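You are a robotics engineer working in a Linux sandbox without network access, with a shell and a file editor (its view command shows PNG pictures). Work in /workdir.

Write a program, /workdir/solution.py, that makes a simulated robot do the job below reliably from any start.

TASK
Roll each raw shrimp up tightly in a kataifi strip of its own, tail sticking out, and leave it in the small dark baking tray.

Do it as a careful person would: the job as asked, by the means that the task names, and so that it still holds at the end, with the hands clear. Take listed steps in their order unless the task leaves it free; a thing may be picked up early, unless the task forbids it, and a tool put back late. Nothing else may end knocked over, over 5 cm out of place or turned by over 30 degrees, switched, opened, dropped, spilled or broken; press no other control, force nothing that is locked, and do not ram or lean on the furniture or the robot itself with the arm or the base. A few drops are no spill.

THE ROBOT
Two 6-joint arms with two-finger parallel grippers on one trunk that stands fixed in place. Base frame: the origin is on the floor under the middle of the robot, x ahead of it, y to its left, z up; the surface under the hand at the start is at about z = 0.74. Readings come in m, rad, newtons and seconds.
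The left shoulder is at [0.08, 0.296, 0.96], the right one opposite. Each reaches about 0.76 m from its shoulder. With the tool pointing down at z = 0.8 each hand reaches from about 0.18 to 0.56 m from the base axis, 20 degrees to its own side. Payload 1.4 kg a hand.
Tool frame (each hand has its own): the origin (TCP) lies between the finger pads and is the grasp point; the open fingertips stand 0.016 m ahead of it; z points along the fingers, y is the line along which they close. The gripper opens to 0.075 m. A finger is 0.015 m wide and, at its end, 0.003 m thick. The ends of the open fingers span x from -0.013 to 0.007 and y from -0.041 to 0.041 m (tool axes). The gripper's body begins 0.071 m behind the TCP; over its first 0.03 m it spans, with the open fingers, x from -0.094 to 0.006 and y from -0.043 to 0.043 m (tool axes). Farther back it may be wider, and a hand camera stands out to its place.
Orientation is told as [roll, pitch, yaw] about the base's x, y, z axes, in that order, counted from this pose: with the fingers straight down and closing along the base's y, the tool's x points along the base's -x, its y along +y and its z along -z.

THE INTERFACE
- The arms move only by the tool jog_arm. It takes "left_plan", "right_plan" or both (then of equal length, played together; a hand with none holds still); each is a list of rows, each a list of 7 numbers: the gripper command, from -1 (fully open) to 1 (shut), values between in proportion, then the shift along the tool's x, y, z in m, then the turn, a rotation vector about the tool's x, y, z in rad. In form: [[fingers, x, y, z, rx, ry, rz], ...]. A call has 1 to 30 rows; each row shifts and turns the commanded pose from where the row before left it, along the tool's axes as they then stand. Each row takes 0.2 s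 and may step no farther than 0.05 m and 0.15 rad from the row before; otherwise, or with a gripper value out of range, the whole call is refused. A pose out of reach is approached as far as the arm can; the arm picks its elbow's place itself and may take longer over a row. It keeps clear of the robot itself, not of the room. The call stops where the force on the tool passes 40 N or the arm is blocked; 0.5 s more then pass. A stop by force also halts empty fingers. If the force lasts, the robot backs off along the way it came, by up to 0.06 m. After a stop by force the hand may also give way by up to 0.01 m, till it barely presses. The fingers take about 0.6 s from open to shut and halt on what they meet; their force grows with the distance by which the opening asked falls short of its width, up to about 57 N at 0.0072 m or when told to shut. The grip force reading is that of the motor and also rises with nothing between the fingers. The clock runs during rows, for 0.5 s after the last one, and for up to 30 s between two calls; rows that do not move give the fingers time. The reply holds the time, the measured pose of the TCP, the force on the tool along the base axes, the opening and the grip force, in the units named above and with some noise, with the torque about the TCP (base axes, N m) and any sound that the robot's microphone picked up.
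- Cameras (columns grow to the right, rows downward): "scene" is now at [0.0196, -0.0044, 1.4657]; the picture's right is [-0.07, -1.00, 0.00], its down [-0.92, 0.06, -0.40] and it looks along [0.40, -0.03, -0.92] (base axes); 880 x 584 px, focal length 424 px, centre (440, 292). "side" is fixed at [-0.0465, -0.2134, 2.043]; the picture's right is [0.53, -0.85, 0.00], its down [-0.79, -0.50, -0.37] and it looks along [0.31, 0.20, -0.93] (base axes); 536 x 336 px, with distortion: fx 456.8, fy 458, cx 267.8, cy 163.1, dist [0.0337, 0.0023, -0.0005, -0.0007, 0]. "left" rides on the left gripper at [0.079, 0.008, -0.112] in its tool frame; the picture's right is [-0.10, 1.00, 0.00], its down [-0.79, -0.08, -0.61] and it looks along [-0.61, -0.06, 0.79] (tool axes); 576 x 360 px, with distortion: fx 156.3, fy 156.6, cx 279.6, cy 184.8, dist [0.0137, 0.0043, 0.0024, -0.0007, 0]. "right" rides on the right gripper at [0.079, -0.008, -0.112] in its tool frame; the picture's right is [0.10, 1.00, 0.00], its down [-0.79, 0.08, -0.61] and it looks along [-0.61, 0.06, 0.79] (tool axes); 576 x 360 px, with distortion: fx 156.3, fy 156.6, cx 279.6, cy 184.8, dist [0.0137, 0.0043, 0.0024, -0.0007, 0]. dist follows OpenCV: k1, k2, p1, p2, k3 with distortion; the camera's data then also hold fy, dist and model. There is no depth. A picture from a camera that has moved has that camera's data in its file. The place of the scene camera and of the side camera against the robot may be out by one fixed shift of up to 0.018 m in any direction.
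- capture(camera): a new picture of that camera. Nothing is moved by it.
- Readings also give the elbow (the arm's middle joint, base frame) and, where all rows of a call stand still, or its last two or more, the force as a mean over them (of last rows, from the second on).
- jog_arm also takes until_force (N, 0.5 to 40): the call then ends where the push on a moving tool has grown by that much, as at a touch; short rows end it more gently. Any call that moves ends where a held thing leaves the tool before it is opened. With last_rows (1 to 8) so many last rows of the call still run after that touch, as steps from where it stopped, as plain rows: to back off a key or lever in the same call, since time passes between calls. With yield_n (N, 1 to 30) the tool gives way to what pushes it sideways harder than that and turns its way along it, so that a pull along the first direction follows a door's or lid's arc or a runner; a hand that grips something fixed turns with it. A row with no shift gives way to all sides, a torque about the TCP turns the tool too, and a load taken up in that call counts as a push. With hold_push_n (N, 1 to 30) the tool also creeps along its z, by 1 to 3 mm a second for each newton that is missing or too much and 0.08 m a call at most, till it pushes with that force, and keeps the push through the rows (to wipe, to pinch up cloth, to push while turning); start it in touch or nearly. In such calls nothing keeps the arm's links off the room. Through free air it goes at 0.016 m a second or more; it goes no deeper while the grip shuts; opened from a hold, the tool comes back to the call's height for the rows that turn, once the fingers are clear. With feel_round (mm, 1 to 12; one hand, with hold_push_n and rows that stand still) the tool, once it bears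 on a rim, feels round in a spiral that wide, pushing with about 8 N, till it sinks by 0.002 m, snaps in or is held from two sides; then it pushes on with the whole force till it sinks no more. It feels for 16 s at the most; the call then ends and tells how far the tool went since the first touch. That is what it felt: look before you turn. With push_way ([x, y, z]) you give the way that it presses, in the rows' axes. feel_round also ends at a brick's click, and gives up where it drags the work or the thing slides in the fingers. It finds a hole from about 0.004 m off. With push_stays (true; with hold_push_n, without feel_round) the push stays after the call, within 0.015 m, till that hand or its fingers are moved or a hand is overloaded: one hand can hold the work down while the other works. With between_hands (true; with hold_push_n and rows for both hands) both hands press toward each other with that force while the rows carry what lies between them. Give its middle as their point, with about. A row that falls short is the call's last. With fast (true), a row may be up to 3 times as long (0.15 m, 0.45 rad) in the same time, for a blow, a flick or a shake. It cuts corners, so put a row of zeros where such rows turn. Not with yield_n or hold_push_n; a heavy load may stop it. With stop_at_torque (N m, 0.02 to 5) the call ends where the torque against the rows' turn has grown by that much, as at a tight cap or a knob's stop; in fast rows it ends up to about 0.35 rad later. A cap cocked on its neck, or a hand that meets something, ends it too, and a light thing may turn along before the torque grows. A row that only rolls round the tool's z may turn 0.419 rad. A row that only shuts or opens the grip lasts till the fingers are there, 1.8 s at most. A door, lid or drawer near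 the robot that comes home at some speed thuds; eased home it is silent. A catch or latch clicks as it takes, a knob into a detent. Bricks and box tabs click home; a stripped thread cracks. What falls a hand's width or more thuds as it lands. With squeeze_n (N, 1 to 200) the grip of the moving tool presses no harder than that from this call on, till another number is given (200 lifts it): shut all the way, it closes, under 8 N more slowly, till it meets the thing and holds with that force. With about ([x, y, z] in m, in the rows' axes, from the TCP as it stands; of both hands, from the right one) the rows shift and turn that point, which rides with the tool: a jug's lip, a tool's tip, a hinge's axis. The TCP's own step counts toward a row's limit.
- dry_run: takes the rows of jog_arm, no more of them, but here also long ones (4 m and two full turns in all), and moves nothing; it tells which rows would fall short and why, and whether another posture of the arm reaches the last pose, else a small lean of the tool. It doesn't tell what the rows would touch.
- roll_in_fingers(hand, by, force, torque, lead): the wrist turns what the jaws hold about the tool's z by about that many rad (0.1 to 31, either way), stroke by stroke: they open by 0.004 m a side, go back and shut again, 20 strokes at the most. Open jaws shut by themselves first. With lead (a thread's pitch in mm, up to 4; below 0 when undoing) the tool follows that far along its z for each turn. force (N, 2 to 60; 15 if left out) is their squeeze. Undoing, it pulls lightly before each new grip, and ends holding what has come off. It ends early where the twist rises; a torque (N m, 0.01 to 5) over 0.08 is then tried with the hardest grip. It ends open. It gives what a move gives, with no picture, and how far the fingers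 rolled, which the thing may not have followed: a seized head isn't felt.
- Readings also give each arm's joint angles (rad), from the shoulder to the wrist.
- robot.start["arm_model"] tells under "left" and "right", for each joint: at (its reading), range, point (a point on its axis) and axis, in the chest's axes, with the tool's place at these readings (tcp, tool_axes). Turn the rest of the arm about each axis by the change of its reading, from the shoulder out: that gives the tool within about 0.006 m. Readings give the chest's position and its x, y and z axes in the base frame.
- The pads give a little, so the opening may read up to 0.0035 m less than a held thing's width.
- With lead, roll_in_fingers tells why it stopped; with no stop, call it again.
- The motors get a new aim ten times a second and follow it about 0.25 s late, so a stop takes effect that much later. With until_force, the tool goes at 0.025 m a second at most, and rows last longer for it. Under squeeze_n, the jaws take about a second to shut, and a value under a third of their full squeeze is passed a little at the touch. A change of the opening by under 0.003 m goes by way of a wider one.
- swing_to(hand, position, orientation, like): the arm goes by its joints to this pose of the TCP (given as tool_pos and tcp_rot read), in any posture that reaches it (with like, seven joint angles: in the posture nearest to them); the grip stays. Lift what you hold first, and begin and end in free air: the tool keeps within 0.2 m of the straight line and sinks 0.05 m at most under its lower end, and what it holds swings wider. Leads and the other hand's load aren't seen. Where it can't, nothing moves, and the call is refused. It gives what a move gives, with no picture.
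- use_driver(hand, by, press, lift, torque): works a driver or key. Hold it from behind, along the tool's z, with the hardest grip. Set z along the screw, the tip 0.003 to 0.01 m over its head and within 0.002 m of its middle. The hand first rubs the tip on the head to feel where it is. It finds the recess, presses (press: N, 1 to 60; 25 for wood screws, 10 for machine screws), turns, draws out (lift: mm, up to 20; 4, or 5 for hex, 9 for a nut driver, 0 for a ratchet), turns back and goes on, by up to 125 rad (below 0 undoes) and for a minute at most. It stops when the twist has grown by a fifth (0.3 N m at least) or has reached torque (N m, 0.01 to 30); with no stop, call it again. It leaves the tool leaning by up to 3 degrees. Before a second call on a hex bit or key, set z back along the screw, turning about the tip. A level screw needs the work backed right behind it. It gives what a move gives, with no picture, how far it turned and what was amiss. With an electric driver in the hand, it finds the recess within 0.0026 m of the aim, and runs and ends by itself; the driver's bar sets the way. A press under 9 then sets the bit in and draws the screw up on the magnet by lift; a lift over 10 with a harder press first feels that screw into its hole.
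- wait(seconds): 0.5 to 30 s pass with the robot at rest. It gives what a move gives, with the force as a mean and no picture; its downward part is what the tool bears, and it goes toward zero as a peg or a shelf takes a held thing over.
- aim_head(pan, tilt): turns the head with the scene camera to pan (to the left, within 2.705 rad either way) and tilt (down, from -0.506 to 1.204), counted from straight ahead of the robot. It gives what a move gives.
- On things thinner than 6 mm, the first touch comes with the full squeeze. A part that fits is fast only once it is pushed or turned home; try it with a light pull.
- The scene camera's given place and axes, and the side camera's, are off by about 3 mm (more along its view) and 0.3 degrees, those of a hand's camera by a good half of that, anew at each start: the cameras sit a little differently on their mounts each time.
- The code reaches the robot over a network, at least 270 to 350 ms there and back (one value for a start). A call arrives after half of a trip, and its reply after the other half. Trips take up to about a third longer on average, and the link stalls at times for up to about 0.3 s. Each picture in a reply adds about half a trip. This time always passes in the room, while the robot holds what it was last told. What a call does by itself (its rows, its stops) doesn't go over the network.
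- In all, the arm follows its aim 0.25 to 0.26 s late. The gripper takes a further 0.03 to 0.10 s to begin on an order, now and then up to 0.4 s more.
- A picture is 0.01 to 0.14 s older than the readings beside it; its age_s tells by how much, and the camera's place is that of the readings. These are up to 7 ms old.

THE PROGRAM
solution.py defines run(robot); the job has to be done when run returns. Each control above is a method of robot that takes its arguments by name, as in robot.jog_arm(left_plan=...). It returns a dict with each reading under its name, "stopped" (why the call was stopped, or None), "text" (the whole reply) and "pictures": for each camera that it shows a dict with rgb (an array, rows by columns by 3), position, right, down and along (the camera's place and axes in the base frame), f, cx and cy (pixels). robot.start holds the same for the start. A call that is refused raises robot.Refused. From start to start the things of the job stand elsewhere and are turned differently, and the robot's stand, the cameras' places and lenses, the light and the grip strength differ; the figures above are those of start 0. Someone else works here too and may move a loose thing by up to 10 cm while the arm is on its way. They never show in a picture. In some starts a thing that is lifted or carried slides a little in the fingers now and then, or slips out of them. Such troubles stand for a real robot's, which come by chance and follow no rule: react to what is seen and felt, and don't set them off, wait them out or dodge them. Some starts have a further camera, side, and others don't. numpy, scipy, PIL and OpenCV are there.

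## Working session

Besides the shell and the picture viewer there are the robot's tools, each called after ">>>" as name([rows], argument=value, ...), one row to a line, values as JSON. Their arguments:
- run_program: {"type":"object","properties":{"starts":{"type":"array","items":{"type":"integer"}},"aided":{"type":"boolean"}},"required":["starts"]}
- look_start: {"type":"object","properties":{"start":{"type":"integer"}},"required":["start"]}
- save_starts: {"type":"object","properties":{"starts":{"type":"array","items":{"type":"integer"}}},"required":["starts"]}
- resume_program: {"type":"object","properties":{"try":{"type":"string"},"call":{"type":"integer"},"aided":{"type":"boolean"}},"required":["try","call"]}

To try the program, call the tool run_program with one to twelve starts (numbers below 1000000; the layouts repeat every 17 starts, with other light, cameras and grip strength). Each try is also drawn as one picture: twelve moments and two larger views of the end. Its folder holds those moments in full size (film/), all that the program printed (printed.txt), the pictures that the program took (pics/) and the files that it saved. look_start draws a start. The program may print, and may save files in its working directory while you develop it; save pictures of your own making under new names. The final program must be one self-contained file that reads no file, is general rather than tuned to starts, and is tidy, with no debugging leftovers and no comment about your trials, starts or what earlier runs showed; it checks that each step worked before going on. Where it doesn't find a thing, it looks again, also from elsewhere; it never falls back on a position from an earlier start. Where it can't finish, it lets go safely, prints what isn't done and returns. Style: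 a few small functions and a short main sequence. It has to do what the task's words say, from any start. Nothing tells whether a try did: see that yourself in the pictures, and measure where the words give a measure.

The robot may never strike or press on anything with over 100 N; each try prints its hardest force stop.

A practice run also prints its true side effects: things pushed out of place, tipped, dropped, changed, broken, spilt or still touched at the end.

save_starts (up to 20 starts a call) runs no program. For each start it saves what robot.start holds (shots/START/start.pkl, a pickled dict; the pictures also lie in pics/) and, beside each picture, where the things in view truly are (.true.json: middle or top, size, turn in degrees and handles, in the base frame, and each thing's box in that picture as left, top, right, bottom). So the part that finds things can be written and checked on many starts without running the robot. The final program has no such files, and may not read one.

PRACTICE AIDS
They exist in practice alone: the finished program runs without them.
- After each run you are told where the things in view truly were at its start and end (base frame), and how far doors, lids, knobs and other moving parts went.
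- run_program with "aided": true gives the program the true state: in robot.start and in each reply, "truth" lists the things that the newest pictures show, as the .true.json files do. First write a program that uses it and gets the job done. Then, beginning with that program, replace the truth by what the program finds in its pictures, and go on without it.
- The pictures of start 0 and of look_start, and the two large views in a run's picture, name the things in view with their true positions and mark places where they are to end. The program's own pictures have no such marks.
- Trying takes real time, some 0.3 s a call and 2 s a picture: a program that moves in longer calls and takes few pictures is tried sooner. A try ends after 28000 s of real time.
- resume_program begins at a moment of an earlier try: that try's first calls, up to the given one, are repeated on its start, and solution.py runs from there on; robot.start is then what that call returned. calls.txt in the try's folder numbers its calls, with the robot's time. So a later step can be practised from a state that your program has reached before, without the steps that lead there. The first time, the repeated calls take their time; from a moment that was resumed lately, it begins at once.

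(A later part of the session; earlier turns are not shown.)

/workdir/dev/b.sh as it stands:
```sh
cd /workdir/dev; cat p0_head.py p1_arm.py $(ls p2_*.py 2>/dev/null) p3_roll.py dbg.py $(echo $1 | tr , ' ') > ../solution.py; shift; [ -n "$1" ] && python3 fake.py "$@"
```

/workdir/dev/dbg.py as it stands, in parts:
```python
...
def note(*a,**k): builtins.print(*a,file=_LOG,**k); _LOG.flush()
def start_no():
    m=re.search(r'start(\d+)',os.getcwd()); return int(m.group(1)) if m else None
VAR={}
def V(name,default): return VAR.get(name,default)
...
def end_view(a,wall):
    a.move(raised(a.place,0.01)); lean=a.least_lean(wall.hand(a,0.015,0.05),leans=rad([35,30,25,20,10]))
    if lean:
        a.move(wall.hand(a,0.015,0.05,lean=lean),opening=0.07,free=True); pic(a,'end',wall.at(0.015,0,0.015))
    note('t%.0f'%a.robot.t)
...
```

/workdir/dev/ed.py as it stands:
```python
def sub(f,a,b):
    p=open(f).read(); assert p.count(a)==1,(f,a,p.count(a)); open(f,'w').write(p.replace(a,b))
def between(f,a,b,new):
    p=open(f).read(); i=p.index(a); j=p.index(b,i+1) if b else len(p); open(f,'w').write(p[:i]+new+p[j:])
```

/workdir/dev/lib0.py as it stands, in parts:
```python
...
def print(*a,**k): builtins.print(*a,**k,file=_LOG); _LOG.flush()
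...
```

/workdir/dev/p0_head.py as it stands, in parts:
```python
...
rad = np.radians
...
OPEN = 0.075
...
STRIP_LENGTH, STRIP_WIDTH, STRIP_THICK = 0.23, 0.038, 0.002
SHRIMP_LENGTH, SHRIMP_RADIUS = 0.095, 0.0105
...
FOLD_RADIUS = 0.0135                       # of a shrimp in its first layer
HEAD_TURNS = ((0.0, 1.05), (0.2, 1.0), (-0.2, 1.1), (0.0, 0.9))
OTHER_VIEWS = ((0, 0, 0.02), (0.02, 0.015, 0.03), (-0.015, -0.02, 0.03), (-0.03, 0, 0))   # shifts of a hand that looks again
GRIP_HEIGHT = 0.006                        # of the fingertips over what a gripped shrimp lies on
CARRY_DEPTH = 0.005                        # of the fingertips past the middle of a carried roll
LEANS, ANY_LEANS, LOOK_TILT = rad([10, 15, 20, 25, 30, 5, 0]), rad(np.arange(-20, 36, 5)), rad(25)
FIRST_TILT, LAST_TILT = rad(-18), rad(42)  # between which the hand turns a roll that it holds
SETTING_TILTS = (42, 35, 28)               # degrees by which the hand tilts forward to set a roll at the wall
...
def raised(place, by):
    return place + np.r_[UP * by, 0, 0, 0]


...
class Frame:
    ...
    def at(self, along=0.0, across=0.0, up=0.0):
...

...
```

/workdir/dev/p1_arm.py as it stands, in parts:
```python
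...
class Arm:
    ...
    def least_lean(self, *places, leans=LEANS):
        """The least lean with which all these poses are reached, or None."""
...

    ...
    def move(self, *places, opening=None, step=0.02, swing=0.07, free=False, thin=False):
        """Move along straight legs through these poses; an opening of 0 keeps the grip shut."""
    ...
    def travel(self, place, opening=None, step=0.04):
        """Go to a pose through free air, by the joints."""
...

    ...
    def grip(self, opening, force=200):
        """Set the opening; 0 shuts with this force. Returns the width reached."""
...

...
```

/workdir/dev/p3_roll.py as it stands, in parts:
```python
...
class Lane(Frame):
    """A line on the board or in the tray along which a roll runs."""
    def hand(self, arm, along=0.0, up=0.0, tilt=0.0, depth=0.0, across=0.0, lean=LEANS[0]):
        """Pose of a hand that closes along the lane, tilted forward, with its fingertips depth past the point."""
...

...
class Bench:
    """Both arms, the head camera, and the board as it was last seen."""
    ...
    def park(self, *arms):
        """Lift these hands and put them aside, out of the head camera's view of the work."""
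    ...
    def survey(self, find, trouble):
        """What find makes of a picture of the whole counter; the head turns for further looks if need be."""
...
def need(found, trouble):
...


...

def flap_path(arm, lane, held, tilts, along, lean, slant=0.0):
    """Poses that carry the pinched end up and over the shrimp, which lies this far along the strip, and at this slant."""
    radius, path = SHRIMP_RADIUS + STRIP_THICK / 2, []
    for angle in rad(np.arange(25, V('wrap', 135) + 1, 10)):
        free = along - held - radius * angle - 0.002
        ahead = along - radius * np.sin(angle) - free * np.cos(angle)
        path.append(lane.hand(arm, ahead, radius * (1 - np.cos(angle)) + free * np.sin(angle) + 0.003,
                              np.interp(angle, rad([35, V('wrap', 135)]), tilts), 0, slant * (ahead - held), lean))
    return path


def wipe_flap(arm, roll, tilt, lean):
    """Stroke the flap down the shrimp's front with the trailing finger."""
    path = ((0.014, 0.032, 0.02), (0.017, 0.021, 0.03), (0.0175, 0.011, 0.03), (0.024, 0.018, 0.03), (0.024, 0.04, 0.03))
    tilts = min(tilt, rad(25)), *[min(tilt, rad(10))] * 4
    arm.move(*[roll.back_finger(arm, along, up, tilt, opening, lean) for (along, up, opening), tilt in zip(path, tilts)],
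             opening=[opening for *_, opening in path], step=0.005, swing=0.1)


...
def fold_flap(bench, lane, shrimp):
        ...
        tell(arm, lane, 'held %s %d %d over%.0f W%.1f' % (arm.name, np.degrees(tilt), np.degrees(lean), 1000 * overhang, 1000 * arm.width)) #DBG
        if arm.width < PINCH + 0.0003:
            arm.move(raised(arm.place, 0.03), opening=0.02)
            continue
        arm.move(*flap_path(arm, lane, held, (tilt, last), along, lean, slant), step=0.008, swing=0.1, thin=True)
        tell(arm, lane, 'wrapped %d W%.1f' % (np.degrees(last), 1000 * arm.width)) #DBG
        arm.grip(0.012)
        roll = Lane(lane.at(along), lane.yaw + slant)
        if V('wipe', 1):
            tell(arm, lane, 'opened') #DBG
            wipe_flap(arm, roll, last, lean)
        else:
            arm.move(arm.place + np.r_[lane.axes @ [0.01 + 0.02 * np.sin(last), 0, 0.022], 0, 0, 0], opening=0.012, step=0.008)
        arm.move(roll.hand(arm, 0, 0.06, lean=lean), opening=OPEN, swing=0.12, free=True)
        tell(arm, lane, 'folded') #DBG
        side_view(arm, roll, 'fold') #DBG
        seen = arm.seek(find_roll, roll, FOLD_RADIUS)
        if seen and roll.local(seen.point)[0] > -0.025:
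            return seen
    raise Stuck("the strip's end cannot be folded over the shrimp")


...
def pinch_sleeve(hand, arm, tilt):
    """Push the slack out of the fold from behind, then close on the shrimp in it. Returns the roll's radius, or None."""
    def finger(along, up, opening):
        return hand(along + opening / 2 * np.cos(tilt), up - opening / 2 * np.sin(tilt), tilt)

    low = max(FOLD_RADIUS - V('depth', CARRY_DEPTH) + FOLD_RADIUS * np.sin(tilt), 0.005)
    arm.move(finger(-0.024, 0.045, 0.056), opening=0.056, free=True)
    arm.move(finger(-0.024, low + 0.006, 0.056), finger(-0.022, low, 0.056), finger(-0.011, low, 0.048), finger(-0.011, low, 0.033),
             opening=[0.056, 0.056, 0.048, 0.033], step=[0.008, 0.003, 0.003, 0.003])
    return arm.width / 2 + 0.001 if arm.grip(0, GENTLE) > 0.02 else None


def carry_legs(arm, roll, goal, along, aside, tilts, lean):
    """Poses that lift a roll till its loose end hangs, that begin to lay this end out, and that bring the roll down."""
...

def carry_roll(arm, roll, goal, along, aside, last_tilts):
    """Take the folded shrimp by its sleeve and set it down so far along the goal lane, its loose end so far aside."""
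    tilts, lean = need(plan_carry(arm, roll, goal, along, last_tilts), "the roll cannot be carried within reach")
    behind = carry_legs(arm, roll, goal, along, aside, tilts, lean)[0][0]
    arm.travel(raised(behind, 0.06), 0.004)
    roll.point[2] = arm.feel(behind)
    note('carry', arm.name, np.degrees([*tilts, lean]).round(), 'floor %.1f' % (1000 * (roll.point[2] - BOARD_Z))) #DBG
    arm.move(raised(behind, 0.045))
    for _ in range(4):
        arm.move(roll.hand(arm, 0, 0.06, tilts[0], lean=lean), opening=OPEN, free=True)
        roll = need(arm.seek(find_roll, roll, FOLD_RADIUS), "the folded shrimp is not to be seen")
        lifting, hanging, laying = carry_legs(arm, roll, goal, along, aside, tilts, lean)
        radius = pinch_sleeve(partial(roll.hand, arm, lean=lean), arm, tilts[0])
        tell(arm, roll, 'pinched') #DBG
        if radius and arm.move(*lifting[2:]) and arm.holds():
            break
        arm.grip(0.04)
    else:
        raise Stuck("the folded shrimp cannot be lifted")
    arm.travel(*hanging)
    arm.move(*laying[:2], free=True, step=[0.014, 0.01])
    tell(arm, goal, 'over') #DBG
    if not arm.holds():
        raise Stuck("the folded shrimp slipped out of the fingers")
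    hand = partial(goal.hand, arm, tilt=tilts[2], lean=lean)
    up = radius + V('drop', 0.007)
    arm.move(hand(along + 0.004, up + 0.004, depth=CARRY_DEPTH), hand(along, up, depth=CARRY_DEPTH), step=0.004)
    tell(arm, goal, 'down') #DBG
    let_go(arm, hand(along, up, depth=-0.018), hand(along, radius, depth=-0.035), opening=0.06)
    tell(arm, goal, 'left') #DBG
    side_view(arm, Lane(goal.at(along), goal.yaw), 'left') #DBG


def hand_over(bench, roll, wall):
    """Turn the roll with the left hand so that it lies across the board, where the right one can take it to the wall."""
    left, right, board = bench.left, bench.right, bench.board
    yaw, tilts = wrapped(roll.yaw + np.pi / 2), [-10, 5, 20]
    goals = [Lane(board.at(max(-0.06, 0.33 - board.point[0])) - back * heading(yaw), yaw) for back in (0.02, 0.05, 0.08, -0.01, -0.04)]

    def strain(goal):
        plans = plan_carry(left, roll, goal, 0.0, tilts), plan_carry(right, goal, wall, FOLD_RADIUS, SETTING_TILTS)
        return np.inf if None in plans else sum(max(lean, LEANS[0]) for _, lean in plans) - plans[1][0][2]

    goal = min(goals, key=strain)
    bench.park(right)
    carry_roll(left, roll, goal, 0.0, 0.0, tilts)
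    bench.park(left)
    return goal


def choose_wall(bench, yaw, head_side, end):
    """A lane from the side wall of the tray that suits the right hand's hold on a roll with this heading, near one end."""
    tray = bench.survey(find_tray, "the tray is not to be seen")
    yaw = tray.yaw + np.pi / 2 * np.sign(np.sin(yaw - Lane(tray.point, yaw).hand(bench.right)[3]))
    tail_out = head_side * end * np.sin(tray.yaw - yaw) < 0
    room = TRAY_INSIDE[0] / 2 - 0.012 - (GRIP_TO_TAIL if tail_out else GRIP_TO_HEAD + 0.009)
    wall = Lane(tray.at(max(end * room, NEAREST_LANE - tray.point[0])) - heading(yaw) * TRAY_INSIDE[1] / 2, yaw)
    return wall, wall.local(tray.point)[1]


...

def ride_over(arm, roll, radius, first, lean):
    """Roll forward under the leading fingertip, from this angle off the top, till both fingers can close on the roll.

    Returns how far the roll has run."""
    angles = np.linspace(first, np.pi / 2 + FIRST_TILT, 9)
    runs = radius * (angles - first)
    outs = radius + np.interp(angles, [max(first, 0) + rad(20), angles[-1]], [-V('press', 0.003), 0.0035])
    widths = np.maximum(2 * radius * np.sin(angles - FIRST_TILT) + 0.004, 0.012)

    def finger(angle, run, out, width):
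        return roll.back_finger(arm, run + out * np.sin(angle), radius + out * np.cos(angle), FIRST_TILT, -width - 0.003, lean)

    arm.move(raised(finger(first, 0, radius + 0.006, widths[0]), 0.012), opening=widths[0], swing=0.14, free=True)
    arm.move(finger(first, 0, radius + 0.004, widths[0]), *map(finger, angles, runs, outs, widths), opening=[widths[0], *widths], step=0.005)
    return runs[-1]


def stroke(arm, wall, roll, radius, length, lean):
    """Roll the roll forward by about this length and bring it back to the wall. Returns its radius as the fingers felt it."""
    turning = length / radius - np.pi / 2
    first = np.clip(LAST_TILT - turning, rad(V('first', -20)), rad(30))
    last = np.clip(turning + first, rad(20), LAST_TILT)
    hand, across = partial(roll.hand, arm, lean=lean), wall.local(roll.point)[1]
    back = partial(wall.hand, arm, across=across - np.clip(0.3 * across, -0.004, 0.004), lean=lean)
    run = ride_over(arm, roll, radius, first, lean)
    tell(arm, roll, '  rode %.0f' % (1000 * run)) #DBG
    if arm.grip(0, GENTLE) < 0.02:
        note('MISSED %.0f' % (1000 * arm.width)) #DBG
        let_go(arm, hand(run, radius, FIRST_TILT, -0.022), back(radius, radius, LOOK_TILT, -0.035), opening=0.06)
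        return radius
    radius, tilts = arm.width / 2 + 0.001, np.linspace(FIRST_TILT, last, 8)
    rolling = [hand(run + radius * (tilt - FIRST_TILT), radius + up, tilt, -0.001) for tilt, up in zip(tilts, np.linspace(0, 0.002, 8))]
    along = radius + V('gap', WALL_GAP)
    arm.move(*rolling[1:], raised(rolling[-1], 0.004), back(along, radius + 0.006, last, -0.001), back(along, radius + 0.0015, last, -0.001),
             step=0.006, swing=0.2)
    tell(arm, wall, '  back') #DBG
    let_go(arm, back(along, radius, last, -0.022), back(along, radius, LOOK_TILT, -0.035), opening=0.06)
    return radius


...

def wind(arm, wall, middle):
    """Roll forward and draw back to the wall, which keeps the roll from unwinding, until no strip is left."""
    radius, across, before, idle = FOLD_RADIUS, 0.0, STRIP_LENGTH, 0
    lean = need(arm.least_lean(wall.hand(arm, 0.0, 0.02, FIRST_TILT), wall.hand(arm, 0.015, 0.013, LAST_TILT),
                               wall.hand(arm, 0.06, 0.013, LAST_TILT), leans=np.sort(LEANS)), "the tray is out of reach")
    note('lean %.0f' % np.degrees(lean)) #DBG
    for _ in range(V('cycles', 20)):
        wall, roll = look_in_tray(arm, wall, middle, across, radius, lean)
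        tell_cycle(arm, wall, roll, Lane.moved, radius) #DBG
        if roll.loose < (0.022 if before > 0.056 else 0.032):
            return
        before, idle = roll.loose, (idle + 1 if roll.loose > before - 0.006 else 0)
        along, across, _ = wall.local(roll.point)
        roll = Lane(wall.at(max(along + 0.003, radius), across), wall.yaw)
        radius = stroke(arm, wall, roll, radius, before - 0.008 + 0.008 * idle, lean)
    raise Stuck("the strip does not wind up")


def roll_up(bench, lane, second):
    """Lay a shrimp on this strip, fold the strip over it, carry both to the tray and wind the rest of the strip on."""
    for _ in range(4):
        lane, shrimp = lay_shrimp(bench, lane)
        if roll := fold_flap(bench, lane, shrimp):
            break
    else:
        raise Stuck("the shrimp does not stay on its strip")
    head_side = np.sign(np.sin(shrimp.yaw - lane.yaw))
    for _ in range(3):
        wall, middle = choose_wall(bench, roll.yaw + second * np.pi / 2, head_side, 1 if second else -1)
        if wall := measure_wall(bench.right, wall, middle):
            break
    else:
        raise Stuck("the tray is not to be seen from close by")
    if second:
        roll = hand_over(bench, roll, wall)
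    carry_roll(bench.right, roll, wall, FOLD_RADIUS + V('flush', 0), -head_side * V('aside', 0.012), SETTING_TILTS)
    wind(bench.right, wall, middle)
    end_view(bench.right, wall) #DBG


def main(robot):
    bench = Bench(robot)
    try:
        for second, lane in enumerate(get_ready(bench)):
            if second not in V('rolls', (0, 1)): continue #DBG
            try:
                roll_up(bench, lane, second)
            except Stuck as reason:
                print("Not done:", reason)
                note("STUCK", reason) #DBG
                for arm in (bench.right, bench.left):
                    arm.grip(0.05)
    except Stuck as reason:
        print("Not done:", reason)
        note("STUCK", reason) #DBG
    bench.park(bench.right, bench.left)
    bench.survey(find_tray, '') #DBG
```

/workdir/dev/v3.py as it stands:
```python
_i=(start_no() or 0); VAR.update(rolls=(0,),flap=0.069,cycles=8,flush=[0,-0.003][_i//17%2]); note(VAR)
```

```bash
cd /workdir/dev; python3 - <<'E'
from ed import *
f='p3_roll.py'
sub('p0_head.py','CARRY_DEPTH = 0.005 ','CARRY_DEPTH = 0.008 ')
sub('p0_head.py','LEANS, ANY_LEANS,',"TAILWARD = 0.005                           # it is held this far off its sleeve's middle, nearer to its balance\nLEANS, ANY_LEANS,")
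sub(f,"FOLD_RADIUS * np.sin(tilt), 0.005)","FOLD_RADIUS * np.sin(tilt), 0.003)")
between(f,'def flap_path(','def wipe_flap(','''def flap_path(arm, lane, held, tilts, along, lean, slant=0.0):
    """Poses that carry the pinched end up over the shrimp, which lies this far along the strip, and at this slant.

    They end before the strip would be creased outward at the fingertips."""
    radius, path = SHRIMP_RADIUS + STRIP_THICK / 2, []
    angles = np.linspace(rad(25), np.clip(rad(100) + tilts[1], rad(115), rad(135)), 11)
    for angle, tilt in zip(angles, np.r_[tilts[0], np.linspace(*tilts, 10)]):
        free = along - held - radius * angle - 0.002
        ahead = along - radius * np.sin(angle) - free * np.cos(angle)
        path.append(lane.hand(arm, ahead, radius * (1 - np.cos(angle)) + free * np.sin(angle) + 0.003,
                              tilt, 0, slant * (ahead - held), lean))
    return path


''')
between(f,"        if V('wipe', 1):","        arm.move(roll.hand(arm, 0, 0.06, lean=lean), opening=OPEN, swing","        wipe_flap(arm, roll, last, lean)\n")
sub(f,'''def carry_roll(arm, roll, goal, along, aside, last_tilts):
    """Take the folded shrimp by its sleeve and set it down so far along the goal lane, its loose end so far aside."""
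''','''def carry_roll(arm, roll, goal, along, tail_side, last_tilts):
    """Take the folded shrimp by its sleeve and set it down so far along the goal lane, with its loose end laid out."""
    goal, aside = Lane(goal.at(across=tail_side * TAILWARD), goal.yaw), tail_side * V('aside', 0.01)
''')
sub(f,'''        lifting, hanging, laying = carry_legs(arm, roll, goal, along, aside, tilts, lean)
''','''        roll.point = roll.at(across=tail_side * TAILWARD)
        lifting, hanging, laying = carry_legs(arm, roll, goal, along, aside, tilts, lean)
''')
sub(f,"V('drop', 0.007)","V('drop', 0.009)")
sub(f,'def hand_over(bench, roll, wall):','def hand_over(bench, roll, wall, tail_side):')
sub(f,'carry_roll(left, roll, goal, 0.0, 0.0, tilts)','carry_roll(left, roll, goal, 0.0, tail_side, tilts)')
sub(f,'def choose_wall(bench, yaw, head_side, end):','def choose_wall(bench, yaw, tail_side, end):')
sub(f,'tail_out = head_side * end * np.sin(tray.yaw - yaw) < 0','tail_out = tail_side * end * np.sin(tray.yaw - yaw) > 0')
sub(f,'head_side = np.sign(np.sin(shrimp.yaw - lane.yaw))','tail_side = -np.sign(np.sin(shrimp.yaw - lane.yaw))')
sub(f,'np.pi / 2, head_side, 1 if','np.pi / 2, tail_side, 1 if')
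sub(f,'hand_over(bench, roll, wall)\n','hand_over(bench, roll, wall, tail_side)\n')
sub(f,"FOLD_RADIUS + V('flush', 0), -head_side * V('aside', 0.012), SETTING_TILTS)","FOLD_RADIUS - 0.001, tail_side, SETTING_TILTS)")
# strokes
sub(f,'def ride_over(arm, roll, radius, first, lean):','def ride_over(arm, roll, radius, first, press, lean):')
sub(f,"[-V('press', 0.003), 0.0035]","[-press, 0.0035]")
sub(f,'def stroke(arm, wall, roll, radius, length, lean):','def stroke(arm, wall, roll, radius, length, press, lean):')
sub(f,'turning = length / radius - np.pi / 2','turning = length / (radius + 0.002) - np.pi / 2')
sub(f,'ride_over(arm, roll, radius, first, lean)','ride_over(arm, roll, radius, first, press, lean)')
sub(f,'if roll.loose < (0.022 if before > 0.056 else 0.032):','if roll.loose < (0.025 if before > 0.033 else 0.033):')
sub(f,'before - 0.008 + 0.008 * idle, lean)','before - 0.008 + 0.008 * idle, 0.003 + 0.001 * min(idle, 2), lean)')
sub(f,'''def wind(arm, wall, middle):
    """Roll forward and draw back to the wall, which keeps the roll from unwinding, until no strip is left."""
    radius, across, before, idle = FOLD_RADIUS, 0.0, STRIP_LENGTH, 0
''','''def wind(arm, wall, middle, radius=FOLD_RADIUS, before=STRIP_LENGTH):
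    """Roll forward and draw back to the wall, which keeps the roll from unwinding, until no strip is left.

    Returns the wall's lane as it was last seen."""
    across, idle = 0.0, 0
''')
sub(f,'''(0.025 if before > 0.033 else 0.033):
            return
''','''(0.025 if before > 0.033 else 0.033):
            return wall
''')
sub(f,'''    wind(bench.right, wall, middle)
    end_view(bench.right, wall) #DBG
''','''    wall = wind(bench.right, wall, middle)
    end_view(bench.right, wall) #DBG
    return wall, middle


def check_roll(arm, wall, middle):
    """Look at a finished roll once more, and wind it up again if it has come open."""
    arm.move(raised(arm.place, 0.04), free=True)
    lean = need(arm.least_lean(wall.hand(arm, 0.04, 0.06)), "the tray is out of reach")
    arm.travel(wall.hand(arm, 0.04, 0.07, LOOK_TILT, lean=lean))
    note('check') #DBG
    wind(arm, wall, middle, ROLL_RADIUS, 0.0)
''')
sub('p0_head.py','HEAD_TURNS =','ROLL_RADIUS = 0.0165                       # of a finished roll\nHEAD_TURNS =')
between(f,'def main(robot):',None,'''def main(robot):
    bench, finished = Bench(robot), []

    def attempt(what, step, *arguments):
        try:
            return step(*arguments)
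        except Stuck as reason:
            print(f"Not done: {what}, since {reason}")
            note("STUCK", reason) #DBG
            for arm in (bench.right, bench.left):
                arm.grip(0.05)

    for second, lane in enumerate(attempt("both rolls", get_ready, bench) or []):
        if second not in V('rolls', (0, 1)): continue #DBG
        finished.append(attempt(f"roll {second + 1}", roll_up, bench, lane, second))
    if len(finished) == 2 and finished[0]:
        attempt("roll 1", check_roll, bench.right, *finished[0])
    bench.park(bench.right, bench.left)
    bench.survey(find_tray, '') #DBG
''')
open('v3.py','w').write('''_i=(start_no() or 0); VAR.update(cycles=10); note(VAR)
''')
E
cat stub.py; sh b.sh v3.py,stub.py $(seq 0 16) | cut -c1-260; sh b.sh v3.py
```

```text
def find_board(view):
    bd=things(SPY[0],'board')[0]; return Frame([*bd['centre'][:2],BOARD_Z],wrapped(rad(bd['yaw']+90),np.pi))
def find_strips(view,board):
    return [Frame([*k.mean(0)[:2],BOARD_Z],np.arctan2(*(k[1]-k[0])[1::-1])) for k in {tuple(strip_ends(s).mean(0).round(2)):strip_ends(s) for s in things(SPY[0],'strip')}.values()]
def find_tray(view,board):
    t=things(SPY[0],'tray')[0]; return Frame([*t.get('centre',t.get('top'))[:2],TRAY_FLOOR_Z],wrapped(rad(t['yaw']+90),np.pi))
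_used=[]
def find_bare_shrimps(view,board):
    c=sorted(things(SPY[0],'raw'),key=lambda t:t['centre'][0])[len(_used)%2:]; _used.append(1)
    return [(0.7,Frame([*grip_point(t)[:2],COUNTER_Z+0.003],rad(t['yaw']))) for t in c]
def find_shrimp(view,near,swing): return near
def find_end(view,lane): return lane
def find_roll(view,near,radius):
    r=Lane(near.point,near.yaw); _N[0]+=1; r.loose=0.05*(_N[0]%3); r.aside=0; return r
def find_wall(view,wall,middle): return wall
def strip_white(view,strips): return np.zeros(3)
Arm.learn_from=lambda a,v,b: (a.sightings.append((a.joints,v)),100)[1]
== 0 time 349 way -1 t48|held R -5 5 over-215 W20|wrapped 40 W20|c R [-5 0 42 10]|held L -5 5 over-215 W20|wrapped 40 W20|c L [-10 -20 -10 10]|c R [-5 0 42 10]  
== 1 time 384 way 1 t50|held R -40 5 over17 W20|wrapped 10 W20|c R [-15  0 42 10]|held L -40 5 over16 W20|wrapped 10 W20|c L [-15  0  5 10]|c R [-15 -20 42 10]  
== 2 time 378 way 1 t48|held R -40 5 over16 W20|wrapped 20 W20|c R [-15  0 42 10]|held L -40 5 over16 W20|wrapped 0 W20|c L [-15 20 20 10]|c R [-15  0 42 10]  
== 3 time 357 way -1 t51|held R -5 5 over-214 W20|wrapped 40 W20|c R [-10  0 42 10]|held L -5 5 over-214 W20|wrapped 40 W20|c L [ -5 -20 -10 10]|c R [-5 0 42 10]  
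== 4 time 354 way -1 t49|held R -5 5 over-215 W20|wrapped 40 W20|c R [-5 0 42 10]|held L -5 5 over-215 W20|wrapped 40 W20|c L [ -5 -20 -10 10]|c R [-5 0 42 10]  
== 5 time 374 way -1 t51|held R -5 5 over-215 W20|wrapped 40 W20|c R [-10  0 42 10]|held L -5 20 over-214 W20|wrapped 40 W20|c L [ -5 -20 -10 20]|c R [-5 0 42 10]  
== 6 time 389 way 1 t47|held L -40 25 over16 W20|wrapped 20 W20|c R [-15  0 42 10]|held R -35 20 over16 W20|wrapped 29 W20|c L [-15  0  5 10]|c R [-15  0 42 10]  
== 7 time 378 way 1 t49|held R -40 5 over15 W20|wrapped 20 W20|c R [-15  0 42 10]|held L -40 5 over16 W20|wrapped 10 W20|c L [-15  0  5 10]|c R [-15  0 42 10]  
== 8 time 371 way -1 t48|held R -5 5 over-214 W20|wrapped 40 W20|c R [-5 0 42 10]|held L -5 14 over-214 W20|wrapped 40 W20|c L [ -5 -35 -10 15]|c R [-15  0 42 10]  
== 9 time 378 way -1 t49|held R -5 5 over-214 W20|wrapped 40 W20|c R [-5 0 42 10]|held L -5 14 over-213 W20|wrapped 40 W20|c L [ -5 -35 -10 20]|c R [-15  0 42 10]  
== 10 time 376 way -1 t51|held R -5 5 over-214 W20|wrapped 40 W20|c R [-10  0 42 10]|held L -5 5 over-214 W20|wrapped 40 W20|c L [ -5 -35 -10 10]|c R [-15  0 42 10]  
== 11 time 387 way 1 t50|held R -40 5 over15 W20|wrapped 20 W20|c R [-15  0 42 10]|held R -40 5 over15 W20|wrapped 20 W20|c L [-15  0  5 10]|c R [-15  0 42 10]  
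== 12 time 353 way 1 t47|held R -40 5 over15 W20|wrapped 10 W20|c R [-15  0 42 10]|held L -40 5 over16 W20|wrapped 20 W20|c L [-15  0 -10 10]|c R [-15 -20 42 10]  
== 13 time 341 way -1 t47|held L -5 5 over-214 W20|wrapped 40 W20|c R [-5 0 42 20]|held L -5 5 over-215 W20|wrapped 40 W20|c L [ -5 -20 -10 10]|c R [-5 0 42 20]  
== 14 time 359 way -1 t51|held R -5 5 over-214 W20|wrapped 40 W20|c R [-5 0 42 10]|held L -5 5 over-214 W20|wrapped 40 W20|c L [ -5 -35 -10 10]|c R [-10  0 42 10]  
== 15 time 366 way 1 t48|held R -40 5 over17 W20|wrapped 20 W20|c R [-15  0 42 10]|held L -40 5 over16 W20|wrapped 20 W20|c L [-15  0 -10 10]|c R [-15 -35 42 10]  
== 16 time 355 way -1 t48|held R -5 5 over-214 W20|wrapped 40 W20|c R [-10  0 42 10]|held L -5 5 over-214 W20|wrapped 40 W20|c L [-10 -35 -10 10]|c R [-5 0 42 10]  
```

```bash
cd /workdir/dev; ls; cat b.sh; cat v3.py; wc -l p0_head.py p1_arm.py p2_see.py p3_roll.py dbg.py
```

```text
an1.py
an2.py
an3.py
an4.py
an5.py
b.sh
brief.py
cal1.py
cal2.py
cal3.py
cal4.py
cal5.py
cam.py
common.py
dbg.py
drift.py
drift2.py
ds.py
ed.py
empty.py
fake.py
fin.py
fit.py
flip.py
helix.py
inc.py
lay.py
lg.sh
lib0.py
mont.py
old
old2
old3
old4
old5
over.py
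p0_head.py
p1_arm.py
p2_see.py
p3_roll.py
probe.py
reach.py
reach2.py
reach3.py
see.sh
show.py
snaps.py
stub.py
t1.py
t_hand.py
t_loose.py
t_pose.py
t_sc2.py
t_scene.py
t_shr.py
t_shr2.py
t_shr3.py
t_wall.py
t_wall2.py
tab.py
top.py
v1.py
v2.py
v3.py
variant.txt
x1.py
x2.py
cd /workdir/dev; cat p0_head.py p1_arm.py $(ls p2_*.py 2>/dev/null) p3_roll.py dbg.py $(echo $1 | tr , ' ') > ../solution.py; shift; [ -n "$1" ] && python3 fake.py "$@"
_i=(start_no() or 0); VAR.update(cycles=10); note(VAR)
  199 p0_head.py
  234 p1_arm.py
  166 p2_see.py
  546 p3_roll.py
   86 dbg.py
 1231 total
```

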